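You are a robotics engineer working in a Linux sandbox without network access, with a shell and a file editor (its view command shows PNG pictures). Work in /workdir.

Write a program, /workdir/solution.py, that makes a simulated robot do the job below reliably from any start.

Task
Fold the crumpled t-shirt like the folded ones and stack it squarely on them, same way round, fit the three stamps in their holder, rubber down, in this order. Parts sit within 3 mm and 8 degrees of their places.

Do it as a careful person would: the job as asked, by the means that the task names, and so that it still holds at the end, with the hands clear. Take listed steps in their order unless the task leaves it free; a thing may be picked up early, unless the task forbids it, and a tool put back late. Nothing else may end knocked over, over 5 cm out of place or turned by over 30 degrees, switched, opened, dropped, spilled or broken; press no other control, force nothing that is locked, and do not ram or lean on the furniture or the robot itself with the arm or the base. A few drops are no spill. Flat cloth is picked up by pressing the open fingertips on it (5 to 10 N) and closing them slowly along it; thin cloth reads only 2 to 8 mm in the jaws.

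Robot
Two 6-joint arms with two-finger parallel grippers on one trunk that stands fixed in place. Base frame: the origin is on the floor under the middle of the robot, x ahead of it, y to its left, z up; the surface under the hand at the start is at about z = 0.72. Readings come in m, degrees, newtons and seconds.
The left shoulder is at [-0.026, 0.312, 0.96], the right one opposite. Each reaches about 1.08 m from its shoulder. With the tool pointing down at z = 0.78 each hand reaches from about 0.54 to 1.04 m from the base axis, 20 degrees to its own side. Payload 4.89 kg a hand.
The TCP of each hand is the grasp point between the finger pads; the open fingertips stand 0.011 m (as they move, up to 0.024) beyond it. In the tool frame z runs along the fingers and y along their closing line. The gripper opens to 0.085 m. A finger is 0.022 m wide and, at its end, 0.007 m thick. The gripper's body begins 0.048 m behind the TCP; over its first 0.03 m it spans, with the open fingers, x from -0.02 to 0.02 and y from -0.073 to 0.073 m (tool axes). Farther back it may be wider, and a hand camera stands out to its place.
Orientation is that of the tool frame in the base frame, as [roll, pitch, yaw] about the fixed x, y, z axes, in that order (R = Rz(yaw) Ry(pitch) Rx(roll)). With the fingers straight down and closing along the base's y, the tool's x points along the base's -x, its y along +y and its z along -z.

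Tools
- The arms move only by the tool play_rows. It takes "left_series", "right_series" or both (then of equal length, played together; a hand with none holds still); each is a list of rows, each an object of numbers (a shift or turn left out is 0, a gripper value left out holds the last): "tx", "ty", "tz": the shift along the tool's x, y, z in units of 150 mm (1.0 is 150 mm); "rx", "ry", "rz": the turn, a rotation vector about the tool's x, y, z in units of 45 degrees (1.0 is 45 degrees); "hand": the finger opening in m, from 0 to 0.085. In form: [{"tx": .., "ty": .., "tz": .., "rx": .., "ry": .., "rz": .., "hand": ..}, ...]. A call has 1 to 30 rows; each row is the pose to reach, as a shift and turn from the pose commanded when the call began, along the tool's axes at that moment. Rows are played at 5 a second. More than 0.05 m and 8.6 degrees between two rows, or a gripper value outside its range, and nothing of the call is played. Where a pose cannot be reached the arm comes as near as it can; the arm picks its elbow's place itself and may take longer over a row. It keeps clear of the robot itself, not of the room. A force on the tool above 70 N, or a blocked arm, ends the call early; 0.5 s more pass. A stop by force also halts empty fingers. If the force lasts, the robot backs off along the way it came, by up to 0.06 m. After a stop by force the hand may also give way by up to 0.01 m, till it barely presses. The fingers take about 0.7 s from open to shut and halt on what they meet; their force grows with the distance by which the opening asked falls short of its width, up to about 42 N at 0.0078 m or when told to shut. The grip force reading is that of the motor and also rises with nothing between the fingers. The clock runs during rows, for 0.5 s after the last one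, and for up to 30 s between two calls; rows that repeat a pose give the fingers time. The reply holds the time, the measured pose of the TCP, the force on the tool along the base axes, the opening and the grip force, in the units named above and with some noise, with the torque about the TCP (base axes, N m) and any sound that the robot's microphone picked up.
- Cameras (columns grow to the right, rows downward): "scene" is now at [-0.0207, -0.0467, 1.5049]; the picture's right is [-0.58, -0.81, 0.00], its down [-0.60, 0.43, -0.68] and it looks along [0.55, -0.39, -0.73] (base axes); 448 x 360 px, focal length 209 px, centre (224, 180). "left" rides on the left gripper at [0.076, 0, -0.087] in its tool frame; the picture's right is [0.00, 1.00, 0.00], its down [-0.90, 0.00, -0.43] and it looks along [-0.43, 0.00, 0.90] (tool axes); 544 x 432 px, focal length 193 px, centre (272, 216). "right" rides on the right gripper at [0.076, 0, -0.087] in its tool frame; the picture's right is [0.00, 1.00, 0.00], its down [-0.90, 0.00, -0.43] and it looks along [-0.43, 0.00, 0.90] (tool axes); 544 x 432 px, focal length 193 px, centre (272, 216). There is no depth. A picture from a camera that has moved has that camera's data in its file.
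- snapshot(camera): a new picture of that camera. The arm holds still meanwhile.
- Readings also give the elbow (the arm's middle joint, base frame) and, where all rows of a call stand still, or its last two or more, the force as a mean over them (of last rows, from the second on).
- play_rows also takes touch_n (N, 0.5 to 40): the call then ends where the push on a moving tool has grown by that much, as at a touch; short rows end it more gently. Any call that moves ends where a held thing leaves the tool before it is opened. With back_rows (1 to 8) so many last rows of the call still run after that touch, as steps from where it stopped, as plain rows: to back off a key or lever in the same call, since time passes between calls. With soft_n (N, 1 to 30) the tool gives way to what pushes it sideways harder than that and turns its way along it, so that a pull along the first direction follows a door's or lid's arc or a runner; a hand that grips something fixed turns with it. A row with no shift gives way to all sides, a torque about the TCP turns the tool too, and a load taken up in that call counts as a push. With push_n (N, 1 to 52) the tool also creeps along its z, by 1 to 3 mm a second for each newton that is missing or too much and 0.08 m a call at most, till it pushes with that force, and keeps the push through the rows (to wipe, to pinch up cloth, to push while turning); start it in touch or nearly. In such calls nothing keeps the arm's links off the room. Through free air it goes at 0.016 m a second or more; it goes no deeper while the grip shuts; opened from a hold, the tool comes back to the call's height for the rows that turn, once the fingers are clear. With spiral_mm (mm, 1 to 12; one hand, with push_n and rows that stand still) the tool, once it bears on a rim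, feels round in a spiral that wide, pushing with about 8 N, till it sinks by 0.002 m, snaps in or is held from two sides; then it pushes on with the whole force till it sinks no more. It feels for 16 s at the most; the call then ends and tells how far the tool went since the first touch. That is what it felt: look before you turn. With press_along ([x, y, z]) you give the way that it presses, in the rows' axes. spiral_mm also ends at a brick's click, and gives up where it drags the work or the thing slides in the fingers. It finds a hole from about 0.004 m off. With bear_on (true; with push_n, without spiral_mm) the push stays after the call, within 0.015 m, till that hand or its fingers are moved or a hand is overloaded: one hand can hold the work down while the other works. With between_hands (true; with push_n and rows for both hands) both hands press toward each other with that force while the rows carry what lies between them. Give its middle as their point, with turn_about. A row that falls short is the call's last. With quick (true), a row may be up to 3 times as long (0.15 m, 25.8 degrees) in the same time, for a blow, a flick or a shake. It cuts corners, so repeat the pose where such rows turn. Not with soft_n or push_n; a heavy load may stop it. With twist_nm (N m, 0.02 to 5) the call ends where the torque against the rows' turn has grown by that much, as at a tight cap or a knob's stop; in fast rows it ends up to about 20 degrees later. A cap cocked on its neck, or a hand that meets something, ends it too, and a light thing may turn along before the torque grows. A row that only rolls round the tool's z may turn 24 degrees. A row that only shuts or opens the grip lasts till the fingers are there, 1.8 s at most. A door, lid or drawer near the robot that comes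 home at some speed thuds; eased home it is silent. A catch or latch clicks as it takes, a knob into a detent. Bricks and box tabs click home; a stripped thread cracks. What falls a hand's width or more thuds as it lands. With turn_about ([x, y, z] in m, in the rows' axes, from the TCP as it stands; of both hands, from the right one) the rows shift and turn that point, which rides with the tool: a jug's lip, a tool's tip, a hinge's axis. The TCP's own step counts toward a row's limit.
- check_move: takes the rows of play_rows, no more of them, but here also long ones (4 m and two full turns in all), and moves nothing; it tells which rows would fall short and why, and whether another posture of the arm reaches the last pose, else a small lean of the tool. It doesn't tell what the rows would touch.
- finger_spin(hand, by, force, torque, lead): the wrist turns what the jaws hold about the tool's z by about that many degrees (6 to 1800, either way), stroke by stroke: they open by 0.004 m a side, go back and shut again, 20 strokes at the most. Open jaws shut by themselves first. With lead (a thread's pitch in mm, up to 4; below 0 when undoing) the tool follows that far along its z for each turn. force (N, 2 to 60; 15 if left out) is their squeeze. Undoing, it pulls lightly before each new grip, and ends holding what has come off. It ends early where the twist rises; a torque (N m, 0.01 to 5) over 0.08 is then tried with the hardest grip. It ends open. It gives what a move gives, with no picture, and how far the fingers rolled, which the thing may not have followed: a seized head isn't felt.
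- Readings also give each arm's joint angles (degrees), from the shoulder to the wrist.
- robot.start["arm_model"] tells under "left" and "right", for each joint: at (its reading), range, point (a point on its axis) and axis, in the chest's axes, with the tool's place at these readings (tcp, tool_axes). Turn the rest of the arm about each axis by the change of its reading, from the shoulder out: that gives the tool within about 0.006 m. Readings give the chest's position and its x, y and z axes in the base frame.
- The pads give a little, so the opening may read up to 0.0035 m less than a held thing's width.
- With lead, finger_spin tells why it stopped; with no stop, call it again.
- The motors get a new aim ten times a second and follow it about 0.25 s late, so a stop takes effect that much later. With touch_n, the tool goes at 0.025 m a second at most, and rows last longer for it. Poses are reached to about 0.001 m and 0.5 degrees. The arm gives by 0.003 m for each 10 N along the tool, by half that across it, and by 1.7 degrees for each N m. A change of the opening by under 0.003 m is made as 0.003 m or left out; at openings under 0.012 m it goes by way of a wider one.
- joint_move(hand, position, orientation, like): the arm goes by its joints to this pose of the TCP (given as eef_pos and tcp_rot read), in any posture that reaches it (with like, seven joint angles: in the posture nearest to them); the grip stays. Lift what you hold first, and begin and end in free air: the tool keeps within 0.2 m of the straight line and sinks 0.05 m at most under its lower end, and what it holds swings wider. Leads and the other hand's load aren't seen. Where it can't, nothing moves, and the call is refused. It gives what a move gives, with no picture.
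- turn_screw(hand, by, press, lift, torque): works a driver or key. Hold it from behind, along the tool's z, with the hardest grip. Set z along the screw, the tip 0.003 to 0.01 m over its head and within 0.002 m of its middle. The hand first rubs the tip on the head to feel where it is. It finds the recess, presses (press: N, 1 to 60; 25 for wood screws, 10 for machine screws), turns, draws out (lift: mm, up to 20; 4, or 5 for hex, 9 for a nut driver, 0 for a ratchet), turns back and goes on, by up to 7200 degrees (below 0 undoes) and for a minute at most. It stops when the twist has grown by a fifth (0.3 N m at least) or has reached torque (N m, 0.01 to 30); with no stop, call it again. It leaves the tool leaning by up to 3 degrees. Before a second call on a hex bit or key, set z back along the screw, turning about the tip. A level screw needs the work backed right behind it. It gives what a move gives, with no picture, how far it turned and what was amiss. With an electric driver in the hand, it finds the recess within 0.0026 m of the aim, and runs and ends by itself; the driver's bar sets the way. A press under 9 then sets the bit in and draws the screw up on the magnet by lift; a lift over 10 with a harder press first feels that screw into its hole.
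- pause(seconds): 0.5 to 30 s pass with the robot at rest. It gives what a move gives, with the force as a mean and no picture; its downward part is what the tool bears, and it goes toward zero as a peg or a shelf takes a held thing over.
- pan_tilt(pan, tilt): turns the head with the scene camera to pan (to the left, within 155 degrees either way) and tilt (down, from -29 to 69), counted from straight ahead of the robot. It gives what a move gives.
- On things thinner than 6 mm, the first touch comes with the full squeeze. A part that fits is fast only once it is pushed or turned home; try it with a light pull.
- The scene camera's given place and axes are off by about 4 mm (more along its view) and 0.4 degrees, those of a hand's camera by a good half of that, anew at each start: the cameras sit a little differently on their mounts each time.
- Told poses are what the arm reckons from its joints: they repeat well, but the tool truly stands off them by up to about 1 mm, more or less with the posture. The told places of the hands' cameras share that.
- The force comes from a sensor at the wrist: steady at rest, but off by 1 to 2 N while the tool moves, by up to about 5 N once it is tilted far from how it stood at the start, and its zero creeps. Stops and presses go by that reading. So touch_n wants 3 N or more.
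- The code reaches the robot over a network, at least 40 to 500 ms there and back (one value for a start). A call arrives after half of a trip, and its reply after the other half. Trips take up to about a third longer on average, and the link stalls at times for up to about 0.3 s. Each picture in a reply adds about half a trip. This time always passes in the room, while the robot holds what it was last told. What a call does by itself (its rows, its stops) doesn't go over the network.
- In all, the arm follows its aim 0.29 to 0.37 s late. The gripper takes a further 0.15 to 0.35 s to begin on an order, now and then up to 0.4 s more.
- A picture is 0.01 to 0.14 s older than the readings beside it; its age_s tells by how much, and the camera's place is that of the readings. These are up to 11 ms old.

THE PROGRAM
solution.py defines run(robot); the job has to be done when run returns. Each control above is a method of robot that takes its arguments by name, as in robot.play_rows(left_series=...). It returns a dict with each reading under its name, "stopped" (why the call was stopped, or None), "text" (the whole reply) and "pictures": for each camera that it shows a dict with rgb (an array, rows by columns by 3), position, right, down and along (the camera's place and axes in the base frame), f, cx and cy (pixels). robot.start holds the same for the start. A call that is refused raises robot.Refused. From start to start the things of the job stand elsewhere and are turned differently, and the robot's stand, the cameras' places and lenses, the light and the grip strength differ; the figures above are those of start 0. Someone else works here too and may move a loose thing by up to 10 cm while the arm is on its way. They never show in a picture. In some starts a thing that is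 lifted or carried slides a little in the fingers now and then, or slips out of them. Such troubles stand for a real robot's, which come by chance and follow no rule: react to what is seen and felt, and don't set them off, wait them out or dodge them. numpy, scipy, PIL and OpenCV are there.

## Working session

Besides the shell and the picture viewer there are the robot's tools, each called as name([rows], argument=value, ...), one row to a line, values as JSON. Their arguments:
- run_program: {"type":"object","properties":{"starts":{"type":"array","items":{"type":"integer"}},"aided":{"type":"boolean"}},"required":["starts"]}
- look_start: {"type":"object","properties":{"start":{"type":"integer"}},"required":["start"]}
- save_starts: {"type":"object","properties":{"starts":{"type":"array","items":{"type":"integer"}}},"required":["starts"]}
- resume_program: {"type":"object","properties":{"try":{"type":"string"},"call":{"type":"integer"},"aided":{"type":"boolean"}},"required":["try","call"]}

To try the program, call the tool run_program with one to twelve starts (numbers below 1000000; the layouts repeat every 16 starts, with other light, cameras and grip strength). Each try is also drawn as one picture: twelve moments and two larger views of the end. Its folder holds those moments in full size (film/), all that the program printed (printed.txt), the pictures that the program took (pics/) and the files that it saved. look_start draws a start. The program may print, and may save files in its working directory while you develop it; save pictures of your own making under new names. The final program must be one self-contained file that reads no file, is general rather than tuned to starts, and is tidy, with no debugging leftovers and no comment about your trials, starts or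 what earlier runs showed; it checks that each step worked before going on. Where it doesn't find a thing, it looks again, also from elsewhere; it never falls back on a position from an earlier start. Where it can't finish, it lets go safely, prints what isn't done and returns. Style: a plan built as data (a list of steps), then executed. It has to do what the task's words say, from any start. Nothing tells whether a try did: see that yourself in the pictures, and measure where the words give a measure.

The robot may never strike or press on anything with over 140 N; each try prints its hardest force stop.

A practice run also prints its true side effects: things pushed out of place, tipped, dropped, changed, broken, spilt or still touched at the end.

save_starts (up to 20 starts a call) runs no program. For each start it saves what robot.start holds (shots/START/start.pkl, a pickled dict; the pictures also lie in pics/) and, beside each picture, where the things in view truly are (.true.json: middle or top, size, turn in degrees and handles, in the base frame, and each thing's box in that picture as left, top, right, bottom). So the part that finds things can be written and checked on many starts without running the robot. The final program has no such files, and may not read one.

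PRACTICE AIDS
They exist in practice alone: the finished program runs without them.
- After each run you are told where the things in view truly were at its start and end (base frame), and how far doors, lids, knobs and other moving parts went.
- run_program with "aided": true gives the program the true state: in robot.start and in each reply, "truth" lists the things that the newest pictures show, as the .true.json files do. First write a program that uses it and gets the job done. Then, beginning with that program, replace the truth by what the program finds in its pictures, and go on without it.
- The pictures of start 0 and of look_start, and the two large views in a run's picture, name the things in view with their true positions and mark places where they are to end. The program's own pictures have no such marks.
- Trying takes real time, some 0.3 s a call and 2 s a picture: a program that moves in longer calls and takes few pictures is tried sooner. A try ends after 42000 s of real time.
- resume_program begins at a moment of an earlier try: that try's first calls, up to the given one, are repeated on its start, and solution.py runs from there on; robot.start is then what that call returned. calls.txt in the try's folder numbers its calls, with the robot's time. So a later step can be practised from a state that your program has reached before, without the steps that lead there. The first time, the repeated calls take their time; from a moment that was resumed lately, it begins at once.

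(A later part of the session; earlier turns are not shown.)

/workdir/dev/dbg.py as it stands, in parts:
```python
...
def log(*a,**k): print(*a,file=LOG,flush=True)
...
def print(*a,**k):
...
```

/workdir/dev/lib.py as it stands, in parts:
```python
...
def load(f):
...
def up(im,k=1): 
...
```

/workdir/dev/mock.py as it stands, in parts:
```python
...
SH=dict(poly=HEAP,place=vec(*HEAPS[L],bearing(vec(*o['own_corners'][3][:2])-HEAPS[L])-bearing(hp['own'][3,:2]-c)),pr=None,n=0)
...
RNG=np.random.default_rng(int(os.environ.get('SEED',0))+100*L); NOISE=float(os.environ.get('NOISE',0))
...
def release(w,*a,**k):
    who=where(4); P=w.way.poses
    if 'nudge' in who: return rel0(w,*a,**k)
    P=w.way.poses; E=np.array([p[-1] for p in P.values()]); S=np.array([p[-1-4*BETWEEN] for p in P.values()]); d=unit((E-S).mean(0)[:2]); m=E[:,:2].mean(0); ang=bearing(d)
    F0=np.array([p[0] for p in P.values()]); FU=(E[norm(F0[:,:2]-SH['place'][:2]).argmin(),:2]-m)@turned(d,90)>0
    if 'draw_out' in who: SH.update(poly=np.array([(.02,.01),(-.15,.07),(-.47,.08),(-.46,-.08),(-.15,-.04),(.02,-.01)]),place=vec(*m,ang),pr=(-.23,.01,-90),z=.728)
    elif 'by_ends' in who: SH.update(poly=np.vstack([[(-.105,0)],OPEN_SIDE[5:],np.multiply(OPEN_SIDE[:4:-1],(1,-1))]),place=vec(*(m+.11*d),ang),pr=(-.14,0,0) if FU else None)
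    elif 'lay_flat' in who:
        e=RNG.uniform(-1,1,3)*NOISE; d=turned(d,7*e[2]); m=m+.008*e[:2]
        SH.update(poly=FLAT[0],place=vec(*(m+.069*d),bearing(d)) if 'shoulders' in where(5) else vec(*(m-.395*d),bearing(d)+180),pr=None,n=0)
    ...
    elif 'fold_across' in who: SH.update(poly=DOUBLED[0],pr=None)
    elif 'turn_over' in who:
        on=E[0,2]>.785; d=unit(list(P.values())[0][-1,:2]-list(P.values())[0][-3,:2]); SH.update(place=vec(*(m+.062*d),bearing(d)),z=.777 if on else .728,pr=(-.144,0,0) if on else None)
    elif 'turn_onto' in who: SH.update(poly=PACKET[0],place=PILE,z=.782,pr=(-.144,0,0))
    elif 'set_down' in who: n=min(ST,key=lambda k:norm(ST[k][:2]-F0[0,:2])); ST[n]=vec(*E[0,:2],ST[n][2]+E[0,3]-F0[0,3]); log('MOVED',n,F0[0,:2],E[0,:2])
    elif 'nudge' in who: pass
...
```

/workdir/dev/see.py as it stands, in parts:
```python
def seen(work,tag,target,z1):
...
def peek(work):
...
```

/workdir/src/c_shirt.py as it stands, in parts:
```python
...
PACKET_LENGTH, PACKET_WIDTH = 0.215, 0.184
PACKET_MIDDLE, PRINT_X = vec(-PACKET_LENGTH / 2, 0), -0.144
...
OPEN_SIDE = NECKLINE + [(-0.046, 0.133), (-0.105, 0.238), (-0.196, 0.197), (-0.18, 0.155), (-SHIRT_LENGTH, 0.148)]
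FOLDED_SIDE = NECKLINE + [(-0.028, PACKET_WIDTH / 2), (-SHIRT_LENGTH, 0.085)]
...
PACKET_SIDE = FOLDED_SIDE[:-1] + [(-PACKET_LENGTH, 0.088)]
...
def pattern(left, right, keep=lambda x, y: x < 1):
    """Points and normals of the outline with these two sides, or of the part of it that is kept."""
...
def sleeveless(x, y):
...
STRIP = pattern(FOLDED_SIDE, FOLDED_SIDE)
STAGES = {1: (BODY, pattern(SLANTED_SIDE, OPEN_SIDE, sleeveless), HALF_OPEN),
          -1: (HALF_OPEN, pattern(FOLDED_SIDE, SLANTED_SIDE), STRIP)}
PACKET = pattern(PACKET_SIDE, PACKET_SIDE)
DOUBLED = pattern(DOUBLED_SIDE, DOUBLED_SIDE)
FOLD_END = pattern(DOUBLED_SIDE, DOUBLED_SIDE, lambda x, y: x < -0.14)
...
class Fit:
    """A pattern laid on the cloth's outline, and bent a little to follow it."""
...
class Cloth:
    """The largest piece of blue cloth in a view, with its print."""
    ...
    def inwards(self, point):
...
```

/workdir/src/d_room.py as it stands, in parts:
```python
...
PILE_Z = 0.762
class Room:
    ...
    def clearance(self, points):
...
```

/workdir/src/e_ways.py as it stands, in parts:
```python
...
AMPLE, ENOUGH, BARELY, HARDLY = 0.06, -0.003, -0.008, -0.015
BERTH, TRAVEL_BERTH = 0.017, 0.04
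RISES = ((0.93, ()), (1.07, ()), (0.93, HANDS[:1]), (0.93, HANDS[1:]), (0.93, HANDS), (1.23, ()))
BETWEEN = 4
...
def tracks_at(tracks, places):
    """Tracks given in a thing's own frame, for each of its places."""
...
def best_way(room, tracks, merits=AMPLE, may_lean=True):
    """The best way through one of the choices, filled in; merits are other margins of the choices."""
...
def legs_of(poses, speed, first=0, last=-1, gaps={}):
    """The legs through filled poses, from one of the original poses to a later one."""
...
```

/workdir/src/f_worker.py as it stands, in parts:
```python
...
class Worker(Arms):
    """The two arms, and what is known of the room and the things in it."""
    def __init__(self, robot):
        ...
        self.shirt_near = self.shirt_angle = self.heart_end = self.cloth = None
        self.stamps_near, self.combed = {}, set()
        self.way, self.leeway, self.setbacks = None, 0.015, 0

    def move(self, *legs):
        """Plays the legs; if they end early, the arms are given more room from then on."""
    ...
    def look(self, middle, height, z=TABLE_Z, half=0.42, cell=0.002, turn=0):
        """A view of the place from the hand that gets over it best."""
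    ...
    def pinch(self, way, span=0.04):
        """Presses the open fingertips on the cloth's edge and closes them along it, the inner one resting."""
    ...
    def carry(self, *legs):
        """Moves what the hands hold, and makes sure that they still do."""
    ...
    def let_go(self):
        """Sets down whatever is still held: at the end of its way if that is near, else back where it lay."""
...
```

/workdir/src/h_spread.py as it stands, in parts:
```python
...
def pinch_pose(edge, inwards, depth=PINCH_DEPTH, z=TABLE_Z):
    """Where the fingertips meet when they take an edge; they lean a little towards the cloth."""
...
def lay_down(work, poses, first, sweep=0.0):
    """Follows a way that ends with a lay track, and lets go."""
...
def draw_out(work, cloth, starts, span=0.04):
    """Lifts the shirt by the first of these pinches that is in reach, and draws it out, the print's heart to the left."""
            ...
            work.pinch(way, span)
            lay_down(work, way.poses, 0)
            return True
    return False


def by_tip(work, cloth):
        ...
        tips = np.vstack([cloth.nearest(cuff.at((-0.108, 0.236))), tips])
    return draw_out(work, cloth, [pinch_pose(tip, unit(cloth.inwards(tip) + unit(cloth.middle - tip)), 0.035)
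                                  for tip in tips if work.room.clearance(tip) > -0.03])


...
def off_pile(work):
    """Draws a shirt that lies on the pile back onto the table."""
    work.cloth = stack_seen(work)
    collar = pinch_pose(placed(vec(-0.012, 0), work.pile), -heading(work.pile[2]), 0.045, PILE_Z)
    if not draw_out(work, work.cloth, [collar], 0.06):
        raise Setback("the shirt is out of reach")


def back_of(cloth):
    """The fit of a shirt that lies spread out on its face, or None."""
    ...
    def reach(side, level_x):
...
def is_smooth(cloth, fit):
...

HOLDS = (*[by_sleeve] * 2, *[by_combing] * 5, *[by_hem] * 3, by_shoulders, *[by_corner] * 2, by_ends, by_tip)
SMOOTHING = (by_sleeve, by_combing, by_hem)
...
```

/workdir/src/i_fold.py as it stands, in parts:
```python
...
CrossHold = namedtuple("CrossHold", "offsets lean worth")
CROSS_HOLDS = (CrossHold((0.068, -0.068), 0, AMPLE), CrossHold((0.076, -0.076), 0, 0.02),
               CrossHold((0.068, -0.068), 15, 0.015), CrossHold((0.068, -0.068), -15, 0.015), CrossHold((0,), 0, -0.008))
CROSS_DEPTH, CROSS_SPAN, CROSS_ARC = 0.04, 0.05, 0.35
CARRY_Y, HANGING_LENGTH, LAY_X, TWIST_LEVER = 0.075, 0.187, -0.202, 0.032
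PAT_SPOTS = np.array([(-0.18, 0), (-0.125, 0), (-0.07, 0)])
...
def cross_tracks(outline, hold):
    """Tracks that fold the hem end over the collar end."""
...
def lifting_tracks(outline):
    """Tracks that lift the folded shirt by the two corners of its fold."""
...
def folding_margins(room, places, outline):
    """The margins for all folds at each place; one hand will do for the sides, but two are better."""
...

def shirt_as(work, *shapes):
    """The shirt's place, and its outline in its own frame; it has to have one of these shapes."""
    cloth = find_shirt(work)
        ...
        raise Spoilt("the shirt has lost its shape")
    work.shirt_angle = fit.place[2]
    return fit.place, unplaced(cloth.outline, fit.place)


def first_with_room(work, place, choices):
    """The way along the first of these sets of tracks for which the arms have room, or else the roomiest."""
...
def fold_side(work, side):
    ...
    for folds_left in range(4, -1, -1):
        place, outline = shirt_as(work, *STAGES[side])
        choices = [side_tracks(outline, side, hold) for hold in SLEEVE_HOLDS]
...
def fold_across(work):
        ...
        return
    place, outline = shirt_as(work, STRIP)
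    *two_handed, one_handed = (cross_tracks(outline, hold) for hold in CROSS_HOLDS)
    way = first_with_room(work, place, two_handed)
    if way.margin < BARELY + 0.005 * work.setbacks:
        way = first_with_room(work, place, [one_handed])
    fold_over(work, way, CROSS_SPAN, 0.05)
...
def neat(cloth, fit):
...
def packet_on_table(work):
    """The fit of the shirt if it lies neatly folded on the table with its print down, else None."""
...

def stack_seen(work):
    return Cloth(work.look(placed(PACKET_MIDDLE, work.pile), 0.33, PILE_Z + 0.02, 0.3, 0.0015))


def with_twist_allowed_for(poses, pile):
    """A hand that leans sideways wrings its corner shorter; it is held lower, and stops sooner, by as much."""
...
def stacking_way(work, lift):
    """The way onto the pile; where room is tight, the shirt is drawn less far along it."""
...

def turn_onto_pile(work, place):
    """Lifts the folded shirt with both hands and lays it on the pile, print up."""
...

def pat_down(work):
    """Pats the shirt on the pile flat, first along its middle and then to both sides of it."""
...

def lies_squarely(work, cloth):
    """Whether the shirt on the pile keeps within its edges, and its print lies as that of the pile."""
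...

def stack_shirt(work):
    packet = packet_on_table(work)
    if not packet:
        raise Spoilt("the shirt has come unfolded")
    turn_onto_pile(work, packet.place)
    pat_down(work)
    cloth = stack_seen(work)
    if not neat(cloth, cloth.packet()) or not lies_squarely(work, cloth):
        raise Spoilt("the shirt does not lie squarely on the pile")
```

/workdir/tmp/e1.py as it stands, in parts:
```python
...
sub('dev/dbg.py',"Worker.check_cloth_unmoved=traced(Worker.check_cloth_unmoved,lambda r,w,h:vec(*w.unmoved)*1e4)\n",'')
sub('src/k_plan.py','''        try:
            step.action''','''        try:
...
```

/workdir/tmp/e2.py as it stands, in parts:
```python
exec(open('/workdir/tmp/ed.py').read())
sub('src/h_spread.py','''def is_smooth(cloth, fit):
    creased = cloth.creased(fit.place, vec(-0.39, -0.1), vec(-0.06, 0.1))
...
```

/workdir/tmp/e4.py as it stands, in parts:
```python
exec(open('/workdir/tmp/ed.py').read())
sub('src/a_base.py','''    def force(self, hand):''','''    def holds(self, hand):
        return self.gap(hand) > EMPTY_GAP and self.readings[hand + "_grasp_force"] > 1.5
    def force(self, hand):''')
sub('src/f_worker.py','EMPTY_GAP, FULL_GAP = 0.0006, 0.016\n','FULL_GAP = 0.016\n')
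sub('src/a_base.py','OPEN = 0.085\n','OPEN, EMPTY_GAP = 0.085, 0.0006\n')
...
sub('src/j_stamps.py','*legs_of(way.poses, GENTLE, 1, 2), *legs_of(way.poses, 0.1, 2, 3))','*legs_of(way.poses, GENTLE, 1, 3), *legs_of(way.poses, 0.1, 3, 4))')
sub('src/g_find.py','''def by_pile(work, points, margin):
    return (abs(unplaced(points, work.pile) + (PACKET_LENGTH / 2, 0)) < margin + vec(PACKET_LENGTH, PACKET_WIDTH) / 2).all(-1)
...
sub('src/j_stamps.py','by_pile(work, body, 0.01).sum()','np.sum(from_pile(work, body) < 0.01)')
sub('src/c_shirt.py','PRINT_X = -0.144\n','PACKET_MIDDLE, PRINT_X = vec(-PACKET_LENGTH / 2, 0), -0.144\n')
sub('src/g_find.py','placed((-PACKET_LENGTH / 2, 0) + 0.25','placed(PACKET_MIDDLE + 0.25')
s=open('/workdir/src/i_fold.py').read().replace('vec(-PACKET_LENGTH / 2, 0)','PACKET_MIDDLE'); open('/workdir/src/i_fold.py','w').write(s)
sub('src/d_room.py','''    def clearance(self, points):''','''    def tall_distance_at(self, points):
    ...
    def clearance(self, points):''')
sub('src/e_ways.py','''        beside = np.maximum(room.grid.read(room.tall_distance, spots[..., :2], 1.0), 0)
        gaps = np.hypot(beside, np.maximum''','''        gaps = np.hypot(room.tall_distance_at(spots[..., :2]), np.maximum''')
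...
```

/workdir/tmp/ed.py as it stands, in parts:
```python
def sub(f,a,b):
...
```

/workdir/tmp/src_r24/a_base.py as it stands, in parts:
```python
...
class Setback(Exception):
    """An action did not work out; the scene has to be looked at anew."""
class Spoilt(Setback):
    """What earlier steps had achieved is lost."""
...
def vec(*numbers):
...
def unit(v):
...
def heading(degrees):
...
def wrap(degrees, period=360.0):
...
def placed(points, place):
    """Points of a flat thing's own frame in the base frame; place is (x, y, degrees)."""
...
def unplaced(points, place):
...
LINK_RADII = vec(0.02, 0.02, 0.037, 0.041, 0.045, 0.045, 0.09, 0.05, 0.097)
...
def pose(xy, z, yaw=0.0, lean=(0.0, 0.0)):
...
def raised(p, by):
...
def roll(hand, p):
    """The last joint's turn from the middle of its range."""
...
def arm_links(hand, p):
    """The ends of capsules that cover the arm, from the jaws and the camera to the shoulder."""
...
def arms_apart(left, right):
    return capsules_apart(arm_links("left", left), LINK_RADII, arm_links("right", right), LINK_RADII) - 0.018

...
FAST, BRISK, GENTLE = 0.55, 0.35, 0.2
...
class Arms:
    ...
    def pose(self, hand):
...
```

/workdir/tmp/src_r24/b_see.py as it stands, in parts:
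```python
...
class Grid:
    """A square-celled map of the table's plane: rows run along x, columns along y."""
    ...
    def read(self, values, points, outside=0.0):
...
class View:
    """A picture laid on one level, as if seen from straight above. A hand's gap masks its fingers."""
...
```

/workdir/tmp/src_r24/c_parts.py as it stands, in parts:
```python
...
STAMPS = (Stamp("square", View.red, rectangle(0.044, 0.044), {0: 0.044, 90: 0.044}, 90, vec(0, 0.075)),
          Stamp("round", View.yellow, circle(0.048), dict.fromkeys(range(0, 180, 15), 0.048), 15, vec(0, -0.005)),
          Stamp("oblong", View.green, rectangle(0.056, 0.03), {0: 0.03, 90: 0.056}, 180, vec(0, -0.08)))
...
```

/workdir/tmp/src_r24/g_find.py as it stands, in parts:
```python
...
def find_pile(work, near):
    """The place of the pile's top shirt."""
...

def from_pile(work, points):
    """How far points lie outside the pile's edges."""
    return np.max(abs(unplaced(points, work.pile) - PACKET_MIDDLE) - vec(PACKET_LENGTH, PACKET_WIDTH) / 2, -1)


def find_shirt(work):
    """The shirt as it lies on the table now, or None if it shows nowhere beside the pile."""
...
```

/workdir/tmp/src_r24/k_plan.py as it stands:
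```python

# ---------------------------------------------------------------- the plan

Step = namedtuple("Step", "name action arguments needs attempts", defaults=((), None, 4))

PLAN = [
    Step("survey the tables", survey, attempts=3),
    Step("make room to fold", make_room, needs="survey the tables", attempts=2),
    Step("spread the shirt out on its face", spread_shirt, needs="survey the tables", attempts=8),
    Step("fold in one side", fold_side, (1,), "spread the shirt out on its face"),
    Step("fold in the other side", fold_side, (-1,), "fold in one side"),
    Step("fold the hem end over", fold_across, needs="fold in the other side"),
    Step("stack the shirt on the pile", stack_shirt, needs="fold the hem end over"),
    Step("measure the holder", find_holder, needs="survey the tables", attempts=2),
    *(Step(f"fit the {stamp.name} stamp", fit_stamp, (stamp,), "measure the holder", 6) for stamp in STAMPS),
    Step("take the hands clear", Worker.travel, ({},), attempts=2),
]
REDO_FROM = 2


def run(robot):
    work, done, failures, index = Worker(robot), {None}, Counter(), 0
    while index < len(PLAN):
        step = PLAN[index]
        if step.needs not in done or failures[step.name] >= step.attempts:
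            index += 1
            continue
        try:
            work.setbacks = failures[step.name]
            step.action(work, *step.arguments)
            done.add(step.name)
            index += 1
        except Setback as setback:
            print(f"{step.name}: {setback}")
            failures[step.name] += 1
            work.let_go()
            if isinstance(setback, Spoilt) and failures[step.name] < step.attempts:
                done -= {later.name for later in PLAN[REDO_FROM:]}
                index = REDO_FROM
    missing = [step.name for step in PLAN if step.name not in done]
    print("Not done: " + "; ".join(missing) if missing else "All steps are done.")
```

```bash
cd /workdir; cp -r src tmp/src_r26; cat tmp/ed.py; python - <<'E'
exec(open('/workdir/tmp/ed.py').read())
sub('src/a_base.py','arm_links("right", right), LINK_RADII) - 0.018','arm_links("right", right), LINK_RADII) - 0.021')
sub('src/e_ways.py','BERTH, TRAVEL_BERTH = 0.017, 0.04','BERTH, TRAVEL_BERTH = 0.013, 0.04')
sub('src/f_worker.py','self.stamps_near, self.combed = {}, set()','self.stamps_near, self.combed, self.uses = {}, set(), Counter()')
sub('src/h_spread.py','''            lay_down(work, way.poses, 0)
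            return True''','''            lay_down(work, way.poses, 0)
            work.uses.clear()
            return True''')
sub('src/h_spread.py','''    return draw_out(work, cloth, [pinch_pose(tip, unit(cloth.inwards(tip) + unit(cloth.middle - tip)), 0.035)
                                  for tip in tips if work.room.clearance(tip) > -0.03])''','''    tips = [tip for tip in tips if work.room.clearance(tip) > -0.03][work.uses[by_tip] // 3:]
    return draw_out(work, cloth, [pinch_pose(tip, unit(cloth.inwards(tip) + unit(cloth.middle - tip)), 0.035) for tip in tips])''')
s=open('src/h_spread.py').read(); s=s[:s.index('HOLDS = (*[by_sleeve]')]+'''HOLDS = {by_sleeve: 2, by_combing: 5, by_hem: 3, by_shoulders: 1, by_corner: 2, by_ends: 2, by_tip: 8}
SMOOTHING = (by_sleeve, by_combing, by_hem)


def take_hold(work, cloth, holds):
    """Moves the shirt by the first of these holds that it offers, and that has not been tried too often."""
    for hold in holds:
        work.uses[hold] += 1
        if work.uses[hold] <= HOLDS[hold] and hold(work, cloth):
            return True
        work.uses[hold] -= 1
    return False


def spread_shirt(work):
    """Takes the best hold that the shirt offers, again and again, till it lies flat on its face within reach."""
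    for _ in range(20):
        cloth = find_shirt(work)
        if not cloth:
            off_pile(work)
            continue
        fit = back_of(cloth)
        margin = folding_margins(work.room, fit.place, unplaced(cloth.outline, fit.place)) if fit else -np.inf
        if margin < HARDLY:
            if not take_hold(work, cloth, HOLDS):
                raise Setback("the shirt offers no hold within reach")
        elif margin > BARELY and is_smooth(cloth, fit) or not take_hold(work, cloth, SMOOTHING):
            work.shirt_angle = fit.place[2]
            work.uses.clear()
            return
    raise Setback("the shirt will not lie flat")
'''; open('src/h_spread.py','w').write(s)
sub('src/c_shirt.py','''PACKET = pattern(PACKET_SIDE''','''FAR_SIDE = {1: pattern(OPEN_SIDE, OPEN_SIDE, lambda x, y: sleeveless(x, y) & (y < 0.06)),
            -1: pattern(FOLDED_SIDE, FOLDED_SIDE, lambda x, y: y > -0.06)}
PACKET = pattern(PACKET_SIDE''')
sub('src/i_fold.py','''CrossHold((0.068, -0.068), -15, 0.015), CrossHold((0,), 0, -0.008))''','''CrossHold((0.068, -0.068), -15, 0.015))
ONE_HANDED = CrossHold((0,), 0, HARDLY)''')
sub('src/i_fold.py','0.075, 0.187, -0.202, 0.032','0.075, 0.187, -0.198, 0.018')
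sub('src/i_fold.py','''def shirt_as(work, *shapes):
    """The shirt's place, and its outline in its own frame; it has to have one of these shapes."""''','''def shirt_as(work, shapes, anchor):
    """The shirt's place by the anchor, and its outline in its own frame; it has to have one of these shapes."""''')
sub('src/i_fold.py','''    work.shirt_angle = fit.place[2]
    return fit.place, unplaced(cloth.outline, fit.place)''','''    place = Fit(cloth, anchor, fit.place).place
    work.shirt_angle = place[2]
    return place, unplaced(cloth.outline, place)''')
sub('src/i_fold.py','shirt_as(work, *STAGES[side])','shirt_as(work, STAGES[side], FAR_SIDE[side])')
sub('src/i_fold.py','''shirt_as(work, STRIP)
    *two_handed, one_handed = (cross_tracks(outline, hold) for hold in CROSS_HOLDS)
    way = first_with_room(work, place, two_handed)
    if way.margin < BARELY + 0.005 * work.setbacks:
        way = first_with_room(work, place, [one_handed])''','''shirt_as(work, [STRIP], STRIP)
    way = first_with_room(work, place, (cross_tracks(outline, hold) for hold in CROSS_HOLDS))
    if way.margin < HARDLY + 0.008 * work.setbacks:
        way = first_with_room(work, place, [cross_tracks(outline, ONE_HANDED)])''')
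E
cat > dev/anch.py <<'E'
exec(open('/workdir/dev/lib.py').read())
import re
for d in sum((sorted(glob.glob('/workdir/runs/%03d_start*'%int(r))) for r in sys.argv[1:]),[]):
    lg=open(d+'/log.txt').read().split('\n'); pl0=None
    for f in sorted(glob.glob(d+'/s*find_shirt*png')):
        n=int(os.path.basename(f)[1:4]); i=next(k for k,l in enumerate(lg) if l.startswith('%d snap'%n)); blk=[]
        for l in lg[i+1:]:
            if l[:1].isdigit(): break
            blk.append(l)
        fits=[l for l in blk if 'shirt_as find' in l]
        for k in range(0,len(fits)-2,3):
            side=1 if 'BODY' in fits[k] else -1
            m=max(fits[k:k+3],key=lambda l:float(re.search(r'\] (\S+) \[',l)[1])); pl=vec(*map(float,re.search(r'\] \S+ \[([^\]]*)\]',m)[1].split()))
            p=load(f); c0=placed(vec(-.2,0),pl); c=Cloth(View(p,Grid(c0-.3,c0+.3,.002),.728,.085)); a=Fit(c,FAR_SIDE[side],pl); out=[]
            for q in (pl,a.place):
                o=unplaced(c.outline,q); x,y=o[:,0],side*o[:,1]; b=y-np.interp(x,*np.transpose(FOLDED_SIDE[:-3:-1])); out.append('%3.0f %3.0f'%(1000*b[x>-.25].max(),1000*b[x<-.38].max()))
            print(d[-10:],n,'%2d'%side,'old',out[0],' new',out[1],' shift',(unplaced(a.place[:2],pl)*1000).round(),'%.1f'%wrap(a.place[2]-pl[2]),'share %.2f'%a.share)
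E
python dev/anch.py 22 26
```

```text
def sub(f,a,b):
    f='/workdir/'+f; s=open(f).read(); assert s.count(a)==1,(f,a,s.count(a)); open(f,'w').write(s.replace(a,b))
22_start64 47  1 old 120  72  new 127  77  shift [ 1. -8.] -0.4 share 1.00
22_start64 55  1 old   5   7  new  11  13  shift [-1. -4.] 0.4 share 1.00
22_start64 55 -1 old 101  72  new 102  77  shift [-3.  1.] -0.6 share 1.00
22_start64 63 -1 old  14  72  new  12  73  shift [-1. -6.] -1.0 share 0.99
22_start64 71 -1 old   8   6  new  14  21  shift [-3. -2.] -2.8 share 0.99
22_start65 47  1 old 110  67  new 114  72  shift [-2. -4.] 0.2 share 1.00
22_start65 55  1 old   3   6  new   7  13  shift [-2.  1.] 1.3 share 1.00
22_start65 55 -1 old  82  74  new  84  78  shift [-2.  2.] -0.3 share 1.00
22_start65 63 -1 old   4   2  new   6   4  shift [-0.  0.] -0.3 share 1.00
22_start67 47  1 old 122  75  new 130  82  shift [ 1. -7.] 0.0 share 1.00
22_start67 55  1 old  35  50  new  13  17  shift [1. 1.] -4.5 share 1.00
22_start67 55 -1 old 107  73  new 109  80  shift [-2. -2.] -1.4 share 1.00
22_start67 63 -1 old   9  69  new   8  70  shift [-2. -6.] -1.1 share 1.00
22_start67 71 -1 old   5   5  new   9  11  shift [-3.  0.] -0.8 share 1.00
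22_start70 128  1 old 153  70  new 156  72  shift [-0. -3.] -0.0 share 1.00
22_start70 136  1 old   2   1  new   2   0  shift [ 0. -1.] -0.3 share 1.00
22_start70 136 -1 old 155  63  new 153  63  shift [-0. -2.] -0.4 share 1.00
22_start70 144 -1 old   2  17  new   1  17  shift [-1. -2.] -0.3 share 1.00
22_start78 85  1 old 126  68  new 127  73  shift [-1.  1.] 0.8 share 1.00
22_start78 93  1 old   5   7  new   7   8  shift [ 1. -2.] -0.2 share 1.00
22_start78 93 -1 old  97  69  new  97  72  shift [-2. -1.] -0.5 share 1.00
22_start78 101 -1 old   3   2  new   4   7  shift [-2. -2.] -0.9 share 1.00
26_start82 85  1 old 102  68  new 104  71  shift [-0. -1.] 0.3 share 1.00
26_start82 93  1 old   1   4  new   1   5  shift [1. 3.] 0.6 share 1.00
26_start82 93 -1 old 127  65  new 127  66  shift [-2. -1.] -0.4 share 1.00
26_start82 101 -1 old   3   1  new   3   1  shift [-1. -1.] -0.1 share 1.00
26_start84 51  1 old 148  73  new 156  78  shift [ 0. -8.] -0.3 share 1.00
26_start84 59  1 old   8   4  new  13   9  shift [-1. -5.] 0.1 share 1.00
26_start84 59 -1 old 163  69  new 166  75  shift [-3.  3.] -0.4 share 1.00
26_start84 67 -1 old   9  32  new  12  33  shift [-2.  6.] 0.7 share 1.00
26_start84 75 -1 old   6   4  new   7   2  shift [-1.  9.] 1.6 share 1.00
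26_start86 103  1 old 156  64  new 153  69  shift [0. 5.] 1.5 share 0.98
26_start86 111  1 old   2  13  new   3  12  shift [ 1. -4.] -0.8 share 0.97
26_start86 111 -1 old 152  67  new 150  69  shift [-2. -3.] -1.2 share 0.97
26_start86 119 -1 old  10  31  new   7  30  shift [-1. -7.] -0.9 share 0.97
26_start88 47  1 old 114  67  new 115  65  shift [ 1. -1.] -0.4 share 1.00
26_start88 55  1 old   2  -1  new   2  -3  shift [ 2. -1.] -0.5 share 1.00
26_start88 55 -1 old 134  60  new 133  59  shift [-3. -2.] -0.2 share 1.00
26_start88 63 -1 old   1   7  new  -0   8  shift [-1. -2.] -0.4 share 1.00
26_start90 85  1 old 115  70  new 119  75  shift [-1. -3.] 0.3 share 1.00
26_start90 93  1 old   1  -0  new   1   0  shift [-2.  2.] 0.5 share 1.00
26_start90 93 -1 old 126  66  new 126  66  shift [-2.  1.] 0.2 share 1.00
26_start90 101 -1 old   1   4  new   2   5  shift [-1. -0.] -0.2 share 1.00
```

```bash
cd /workdir; python - <<'E'
exec(open('/workdir/tmp/ed.py').read())
s=open('src/i_fold.py').read(); a=s.index('def turn_onto_pile'); b=s.index('def pat_down'); c=s.index('def lies_squarely')
s=s[:a]+'''def stack_shirt(work):
    """Lifts the folded shirt with both hands and lays it on the pile, print up."""
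    cloth = find_shirt(work)
    if not cloth:
        return
    packet = packet_on_table(work)
    if not packet:
        raise Spoilt("the shirt has come unfolded")
    work.pile = find_pile(work, placed(PACKET_MIDDLE, work.pile))
    place = Fit(cloth, FOLD_END, packet.place).place
    way = stacking_way(work, tracks_at(lifting_tracks(unplaced(cloth.outline, place)), place))
    if way.margin < HARDLY:
        raise Spoilt("the folded shirt lies out of reach")
    work.pinch(way, CROSS_SPAN)
    work.carry(*legs_of(way.poses, GENTLE, 0, 1), *legs_of(way.poses, 0.3, 1, 2))
    work.carry(*legs_of(way.poses, 0.15, 2))
    work.release(sweep=0.04)
    work.move(*legs_of({hand: p[4 * BETWEEN + 1::-1] for hand, p in way.poses.items()}, BRISK, 0, 3))


def stack_seen(work):
    return Cloth(work.look(placed(PACKET_MIDDLE, work.pile), 0.33, PILE_Z + 0.02, 0.3, 0.0015))


def stacked(work):
    """The shirt on the pile, and its place; it has to lie there folded, print up."""
    cloth = stack_seen(work)
    fit = neat(cloth, cloth.packet())
    if not fit or abs(wrap(fit.place[2] - work.pile[2])) > 20:
        raise Spoilt("the shirt has come unfolded on the pile")
    return cloth, fit.place


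def square_up(work):
    """Where the collar lies off the pile's middle, draws a shoulder outwards; the cloth springs back a little."""
    for _ in range(2):
        cloth, place = stacked(work)
        aside = unplaced(place[:2], work.pile)[1]
        outwards = vec(0, -np.sign(aside))
        start = pinch_pose(vec(-0.06, 0) + 0.088 * outwards, -outwards, z=PILE_Z + 0.004)
        track = [start, raised(start, 0.014), start + pose((0.7 * abs(aside) + 0.007) * outwards, 0.016)]
        way = best_way(work.room, tracks_at([track], place))
        if abs(aside) < 0.015 or way.margin < BARELY:
            return
        work.cloth = cloth
        work.pinch(way, CROSS_SPAN)
        work.move(*legs_of(way.poses, 0.06))
        work.release(sweep=0.035)


'''+s[b:c]+'''def check_stack(work):
    cloth, place = stacked(work)
    if from_pile(work, cloth.outline).max() > 0.025 or abs(wrap(place[2] - work.pile[2])) > 8:
        raise Spoilt("the shirt does not lie squarely on the pile")
    if from_packet(place, cloth.outline).max() > 0.02:
        raise Spoilt("a part of the shirt sticks out")
'''
s=s.replace('''def stack_seen(work):
    return Cloth(work.look(placed(PACKET_MIDDLE, work.pile), 0.33, PILE_Z + 0.02, 0.3, 0.0015))


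def with_twist''','def with_twist')
open('src/i_fold.py','w').write(s)
sub('src/g_find.py','''def from_pile(work, points):
    """How far points lie outside the pile's edges."""
    return np.max(abs(unplaced(points, work.pile) - PACKET_MIDDLE) - vec(PACKET_LENGTH, PACKET_WIDTH) / 2, -1)
''','''def from_packet(place, points):
    """How far points lie outside the edges of a folded shirt at this place."""
    return np.max(abs(unplaced(points, place) - PACKET_MIDDLE) - vec(PACKET_LENGTH, PACKET_WIDTH) / 2, -1)


def from_pile(work, points):
    return from_packet(work.pile, points)
''')
sub('src/h_spread.py','''    collar = pinch_pose(placed(vec(-0.012, 0), work.pile), -heading(work.pile[2]), 0.045, PILE_Z)
    if not draw_out(work, work.cloth, [collar], 0.06):''','''    ends = [pinch_pose(placed(vec(x, 0), work.pile), way * heading(work.pile[2]), 0.045, PILE_Z)
            for x, way in ((-0.012, -1), (-PACKET_LENGTH, 1))]
    if not draw_out(work, work.cloth, np.roll(ends, work.setbacks, 0), 0.06):''')
open('src/k_plan.py','w').write('''

# ---------------------------------------------------------------- the plan

Step = namedtuple("Step", "name action arguments needs attempts", defaults=((), None, 4))

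PLAN = [
    Step("survey the tables", survey, attempts=3),
    Step("make room to fold", make_room, needs="survey the tables", attempts=2),
    Step("spread the shirt out on its face", spread_shirt, needs="survey the tables", attempts=8),
    Step("fold in one side", fold_side, (1,), "spread the shirt out on its face"),
    Step("fold in the other side", fold_side, (-1,), "fold in one side"),
    Step("fold the hem end over", fold_across, needs="fold in the other side"),
    Step("stack the shirt on the pile", stack_shirt, needs="fold the hem end over"),
    Step("square it up", square_up, needs="stack the shirt on the pile", attempts=2),
    Step("pat it smooth", pat_down, needs="stack the shirt on the pile", attempts=2),
    Step("check the stack", check_stack, needs="stack the shirt on the pile"),
    Step("measure the holder", find_holder, needs="survey the tables", attempts=3),
    *(Step(f"fit the {stamp.name} stamp", fit_stamp, (stamp,), "measure the holder", 6) for stamp in STAMPS),
    Step("take the hands clear", Worker.travel, ({},), attempts=2),
]
REDO_FROM, REDOS = 2, 3


def run(robot):
    """Works through the plan; a step that fails is tried again, and a spoilt shirt is folded anew."""
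    work, done, failures, redos, index = Worker(robot), {None}, Counter(), 0, 0
    while index < len(PLAN):
        step = PLAN[index]
        if step.needs not in done or failures[step.name] >= step.attempts:
            index += 1
            continue
        try:
            work.setbacks = failures[step.name]
            step.action(work, *step.arguments)
            done.add(step.name)
            index += 1
        except Setback as setback:
            print(f"{step.name}: {setback}")
            failures[step.name] += 1
            work.let_go()
            if isinstance(setback, Spoilt) and redos < REDOS:
                done -= {later.name for later in PLAN[REDO_FROM:]}
                failures, redos, index = Counter(), redos + 1, REDO_FROM
    missing = [step.name for step in PLAN if step.name not in done]
    print("Not done: " + "; ".join(missing) if missing else "All steps are done.")
''')
E
cat > dev/chk.py <<'E'
exec(open('/workdir/dev/lib.py').read())
import re
for d in sum((sorted(glob.glob('/workdir/runs/%03d_start*'%int(r))) for r in sys.argv[1:]),[]):
    for l in open(d+'/log.txt').read().split('\n'):
        if not l.startswith('SEEN') or ' 0.762 ' not in l: continue
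        n=int(l.split()[1]); P=vec(*eval(re.search(r'\[.*?\]',l)[0])); p=load(glob.glob(d+'/s%03d*png'%n)[0]); m=placed(PACKET_MIDDLE,P)
        c=Cloth(View(p,Grid(m-.3,m+.3,.0015),PILE_Z+.02,.085)); f=c.packet()
        print(d[-10:],n,l.split()[2],'share %.2f area %.4f pile %.3f own %.3f'%(f.share,c.area,from_packet(P,c.outline).max(),from_packet(f.place,c.outline).max()),unplaced(f.place[:2],P),round(wrap(f.place[2]-P[2]),1))
E
python dev/chk.py 23 24 25 26; cat dev/mockall.sh dev/build.sh
```

```text
23_start65 12 laid share 0.97 area 0.0396 pile 0.010 own 0.010 [ 0.0066 -0.0029] -2.5
24_start65 24 laid share 0.92 area 0.0382 pile 0.016 own 0.020 [-0.0037 -0.0174] -9.8
24_start65 35 pats share 0.92 area 0.0388 pile 0.016 own 0.021 [-0.0048 -0.0183] -9.8
25_start65 30 laid share 0.98 area 0.0380 pile 0.009 own 0.008 [ 0.001 -0.002] -2.0
26_start82 121 laid share 0.97 area 0.0369 pile 0.011 own 0.006 [0.0021 0.0159] 4.9
26_start82 131 pinch share 0.99 area 0.0367 pile 0.007 own 0.005 [0.0035 0.0098] 3.6
26_start82 137 slide share 0.99 area 0.0366 pile 0.007 own 0.005 [0.0029 0.0096] 3.7
26_start82 146 pats share 0.99 area 0.0369 pile 0.006 own 0.007 [0.0032 0.0098] 3.9
26_start84 95 laid share 0.98 area 0.0391 pile 0.017 own 0.013 [-0.0105  0.0021] 0.8
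26_start84 105 pinch share 0.99 area 0.0393 pile 0.018 own 0.010 [-0.01    0.0056] 1.7
26_start84 111 slide share 0.99 area 0.0393 pile 0.018 own 0.011 [-0.0099  0.0058] 1.6
26_start84 120 pats share 0.98 area 0.0394 pile 0.018 own 0.010 [-0.0101  0.0061] 1.8
26_start86 139 laid share 0.95 area 0.0432 pile 0.027 own 0.029 [-0.0009  0.0214] 6.0
26_start86 149 pinch share 0.97 area 0.0426 pile 0.026 own 0.026 [-0.0017  0.0028] 2.1
26_start86 155 slide share 0.97 area 0.0426 pile 0.026 own 0.026 [-0.0018  0.0022] 1.4
26_start86 164 pats share 0.98 area 0.0425 pile 0.026 own 0.025 [-0.0018  0.0029] 1.5
26_start88 83 laid share 1.00 area 0.0371 pile 0.016 own 0.005 [-0.0055  0.0161] 4.6
26_start88 93 pinch share 1.00 area 0.0373 pile 0.012 own 0.005 [-0.0071  0.0101] 3.3
26_start88 99 slide share 1.00 area 0.0374 pile 0.013 own 0.006 [-0.0068  0.0103] 3.1
26_start88 108 pats share 1.00 area 0.0377 pile 0.013 own 0.007 [-0.0073  0.01  ] 3.0
26_start90 121 laid share 0.97 area 0.0348 pile 0.008 own 0.004 [-0.0051  0.0099] 5.0
26_start90 129 pinch share 0.96 area 0.0350 pile 0.009 own 0.004 [-0.0058  0.0087] 5.3
26_start90 135 slide share 0.96 area 0.0352 pile 0.009 own 0.004 [-0.0058  0.0062] 4.3
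26_start90 144 pats share 0.96 area 0.0361 pile 0.014 own 0.006 [-0.0083  0.0066] 4.9
cd /workdir; printf '%s\n' ${@:-0 1 3 4 5 6 8 9 10 11 13 14} | xargs -P2 -I{} sh -c 'timeout 560 python dev/mock.py {} > tmp/mock{}.out 2>&1'
for L in ${@:-0 1 3 4 5 6 8 9 10 11 13 14}; do echo "== $L $(grep best_way tmp/mock$L/log.txt | head -16| awk '{printf "%s:%s ",substr($2,1,5),$4*1000}') $(grep -c WARN tmp/mock$L/log.txt)W $(grep -o ' t [0-9.]*' tmp/mock$L/log.txt | tail -1)"; grep -E 'PRINT|Error' tmp/mock$L/log.txt | grep -v 'All steps' | uniq | head -3 | cut -c1-150; done
#!/bin/sh
cd /workdir; cat src/*.py "$@" > solution.py; python -c "import ast;ast.parse(open('solution.py').read())"; wc -l solution.py
```

```bash
cd /workdir; python - <<'E'
exec(open('/workdir/tmp/ed.py').read())
sub('src/i_fold.py','from_packet(place, cloth.outline).max() > 0.02:','from_packet(place, cloth.outline).max() > 0.018:')
sub('dev/mock.py',"elif 'turn_onto' in who:","elif 'off_pile' in who: pass\n    elif 'stack_shirt' in who: e=RNG.uniform(-1,1)*NOISE*.03; SH.update(poly=PACKET[0],place=vec(*placed(vec(0,e),PILE),PILE[2]+e*280),z=.782,pr=(-.144,0,0))\n    elif 'square_up' in who: SH.update(place=PILE)\n    elif 'turn_onto' in who:")
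E
cat > dev/e20.py <<'E'

CAP=120; REDOS=1
def laid(work): seen(work,'laid',work.pile,PILE_Z)
def patted(work): seen(work,'pats',work.pile,PILE_Z); peek(work)
def again(work):
    log('AGAIN'); global CAP; CAP=min(CAP,(time.time()-T0)/60+32); spread_shirt(work)
names=[s.name for s in PLAN]
PLAN.insert(names.index('check the stack'),Step('see2',patted,needs='stack the shirt on the pile',attempts=1))
PLAN.insert(names.index('square it up'),Step('see1',laid,needs='stack the shirt on the pile',attempts=1))
PLAN.append(Step('again',again,needs='check the stack',attempts=3))
E
sh dev/build.sh dev/dbg.py dev/see.py dev/e20.py; NOISE=1 SEED=3 sh dev/mockall.sh 9 6
```

```text
2143 solution.py
== 9 stamp:86 draw_:64 broad:22 lay_f:19 first:-7 first:26 first:19 first:18 first:17 squar:114  0W  t 247.2
IndexError: index -17 is out of bounds for axis 0 with size 9
== 6 stamp:60 stamp:48 draw_:30 broad:26 lay_f:35 by_sl:176  0W  t 171.4
IndexError: index -17 is out of bounds for axis 0 with size 9
```

```bash
cd /workdir; sed -i 's/p\[-1-4\*BETWEEN\] for p/p[max(-len(p),-1-4*BETWEEN)] for p/' dev/mock.py; grep -B8 "by_sleeve best" tmp/mock6/log.txt | cut -c1-170 | head -20; NOISE=1 SEED=4 sh dev/mockall.sh 9 6; grep -E "places_to_fold|spread_shirt fold|stacking_way" tmp/mock9/log.txt tmp/mock6/log.txt | cut -c1-130
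```

```text
95 carry left=13 right=13 real 0 t 152.8  l [0.361, 0.1248, 1.1904] F[0.0, 0.0, 0.0] g0.004/15 r [0.4005, -0.1237, 1.194] F[0.0, 0.0, 0.0] g0.004/15
96 lay_down left=13 right=13 real 0 t 156.4  l [0.8121, 0.1735, 0.7532] F[0.0, 0.0, 0.0] g0.004/15 r [0.8501, -0.0759, 0.7549] F[0.0, 0.0, 0.0] g0.004/15
97 release left=7 right=7 real 0 t 158.8  l [0.8269, 0.1774, 0.8403] F[0.0, 0.0, 0.0] g0.03/15 r [0.8821, -0.0737, 0.8448] F[0.0, 0.0, 0.0] g0.03/15
98 look left=16 right=16 real 0 t 163.0  l [0.5782, 0.0525, 1.256] F[0.0, 0.0, 0.0] g0.085/15 r [0.02, -0.77, 1.2] F[0.0, 0.0, 0.0] g0.03/15
99 snap left find_shirt-look 0.21 0.838
  # back_of find ['BODY'] 0.99 [   0.432    0.03  -177.383] area 0.98 print False cpu 1.5
  # spread_shirt folding_margins 0.020 cpu 0.8
  # back_of find ['BODY'] 0.99 [   0.432    0.03  -177.383] area 0.98 print False cpu 1.1
  # by_sleeve best_way 0.176 ltall@2.0:177,lnear@0.0:216 {'left': ([0.54, 0.26, 0.75, 2.62], [0.55, 0.25, 0.76, 2.62, 0.0, 0.0])} cpu 0.0
== 9 stamp:86 draw_:64 broad:22 lay_f:19 first:-3 first:28 first:13 first:15 first:14 squar:191 pat_d:65 stamp:90 stamp:118 stamp:88 draw_:29 broad:29  0W  t 450.6
== 6 stamp:60 stamp:48 draw_:30 broad:26 lay_f:35 by_sl:161 by_sl:161 lay_f:26 lay_f:27 first:-32 first:148 first:-31 first:18 first:9 first:5  0W  t 332.2
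KeyError: 'folded blue t-shirt'
tmp/mock9/log.txt:  # survey places_to_fold [  0.282   0.005 223.522] [-0.008 -0.019] cpu 38.2
tmp/mock9/log.txt:  # make_room places_to_fold [  0.235   0.167 202.85 ] [-0.004 -0.015] cpu 48.4
tmp/mock9/log.txt:  # make_room places_to_fold [  0.221   0.174 199.839] [-0.004 -0.016] cpu 27.8
tmp/mock9/log.txt:  # spread_shirt folding_margins 0.006 cpu 2.1
tmp/mock9/log.txt:  # stack_shirt stacking_way -0.001 rfar@2.0:-1,apart@2.0:-1 {'right': [[0.41, 0.17, 0.75, -69.29, -4.34, 3.01],
tmp/mock9/log.txt:  # spread_shirt folding_margins 0.006 cpu 1.5
tmp/mock6/log.txt:  # survey places_to_fold [  0.498  -0.02  179.61 ] [-0.011 -0.022] cpu 34.3
tmp/mock6/log.txt:  # make_room places_to_fold [  0.452   0.01  184.634] [ 0.003 -0.002] cpu 40.9
tmp/mock6/log.txt:  # make_room places_to_fold [  0.445   0.004 186.727] [ 0.004 -0.006] cpu 29.0
tmp/mock6/log.txt:  # spread_shirt folding_margins 0.020 cpu 0.9
tmp/mock6/log.txt:  # spread_shirt folding_margins 0.020 cpu 1.1
tmp/mock6/log.txt:  # spread_shirt folding_margins 0.020 cpu 1.0
tmp/mock6/log.txt:  # spread_shirt folding_margins 0.015 cpu 1.0
tmp/mock6/log.txt:  # spread_shirt folding_margins 0.008 cpu 1.6
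tmp/mock6/log.txt:  # stack_shirt stacking_way 0.012 lself@6.0:12,lnear@5.0:21 {'right': [[0.65, -0.08, 0.75, 103.48, -2.92, -0.7]
```

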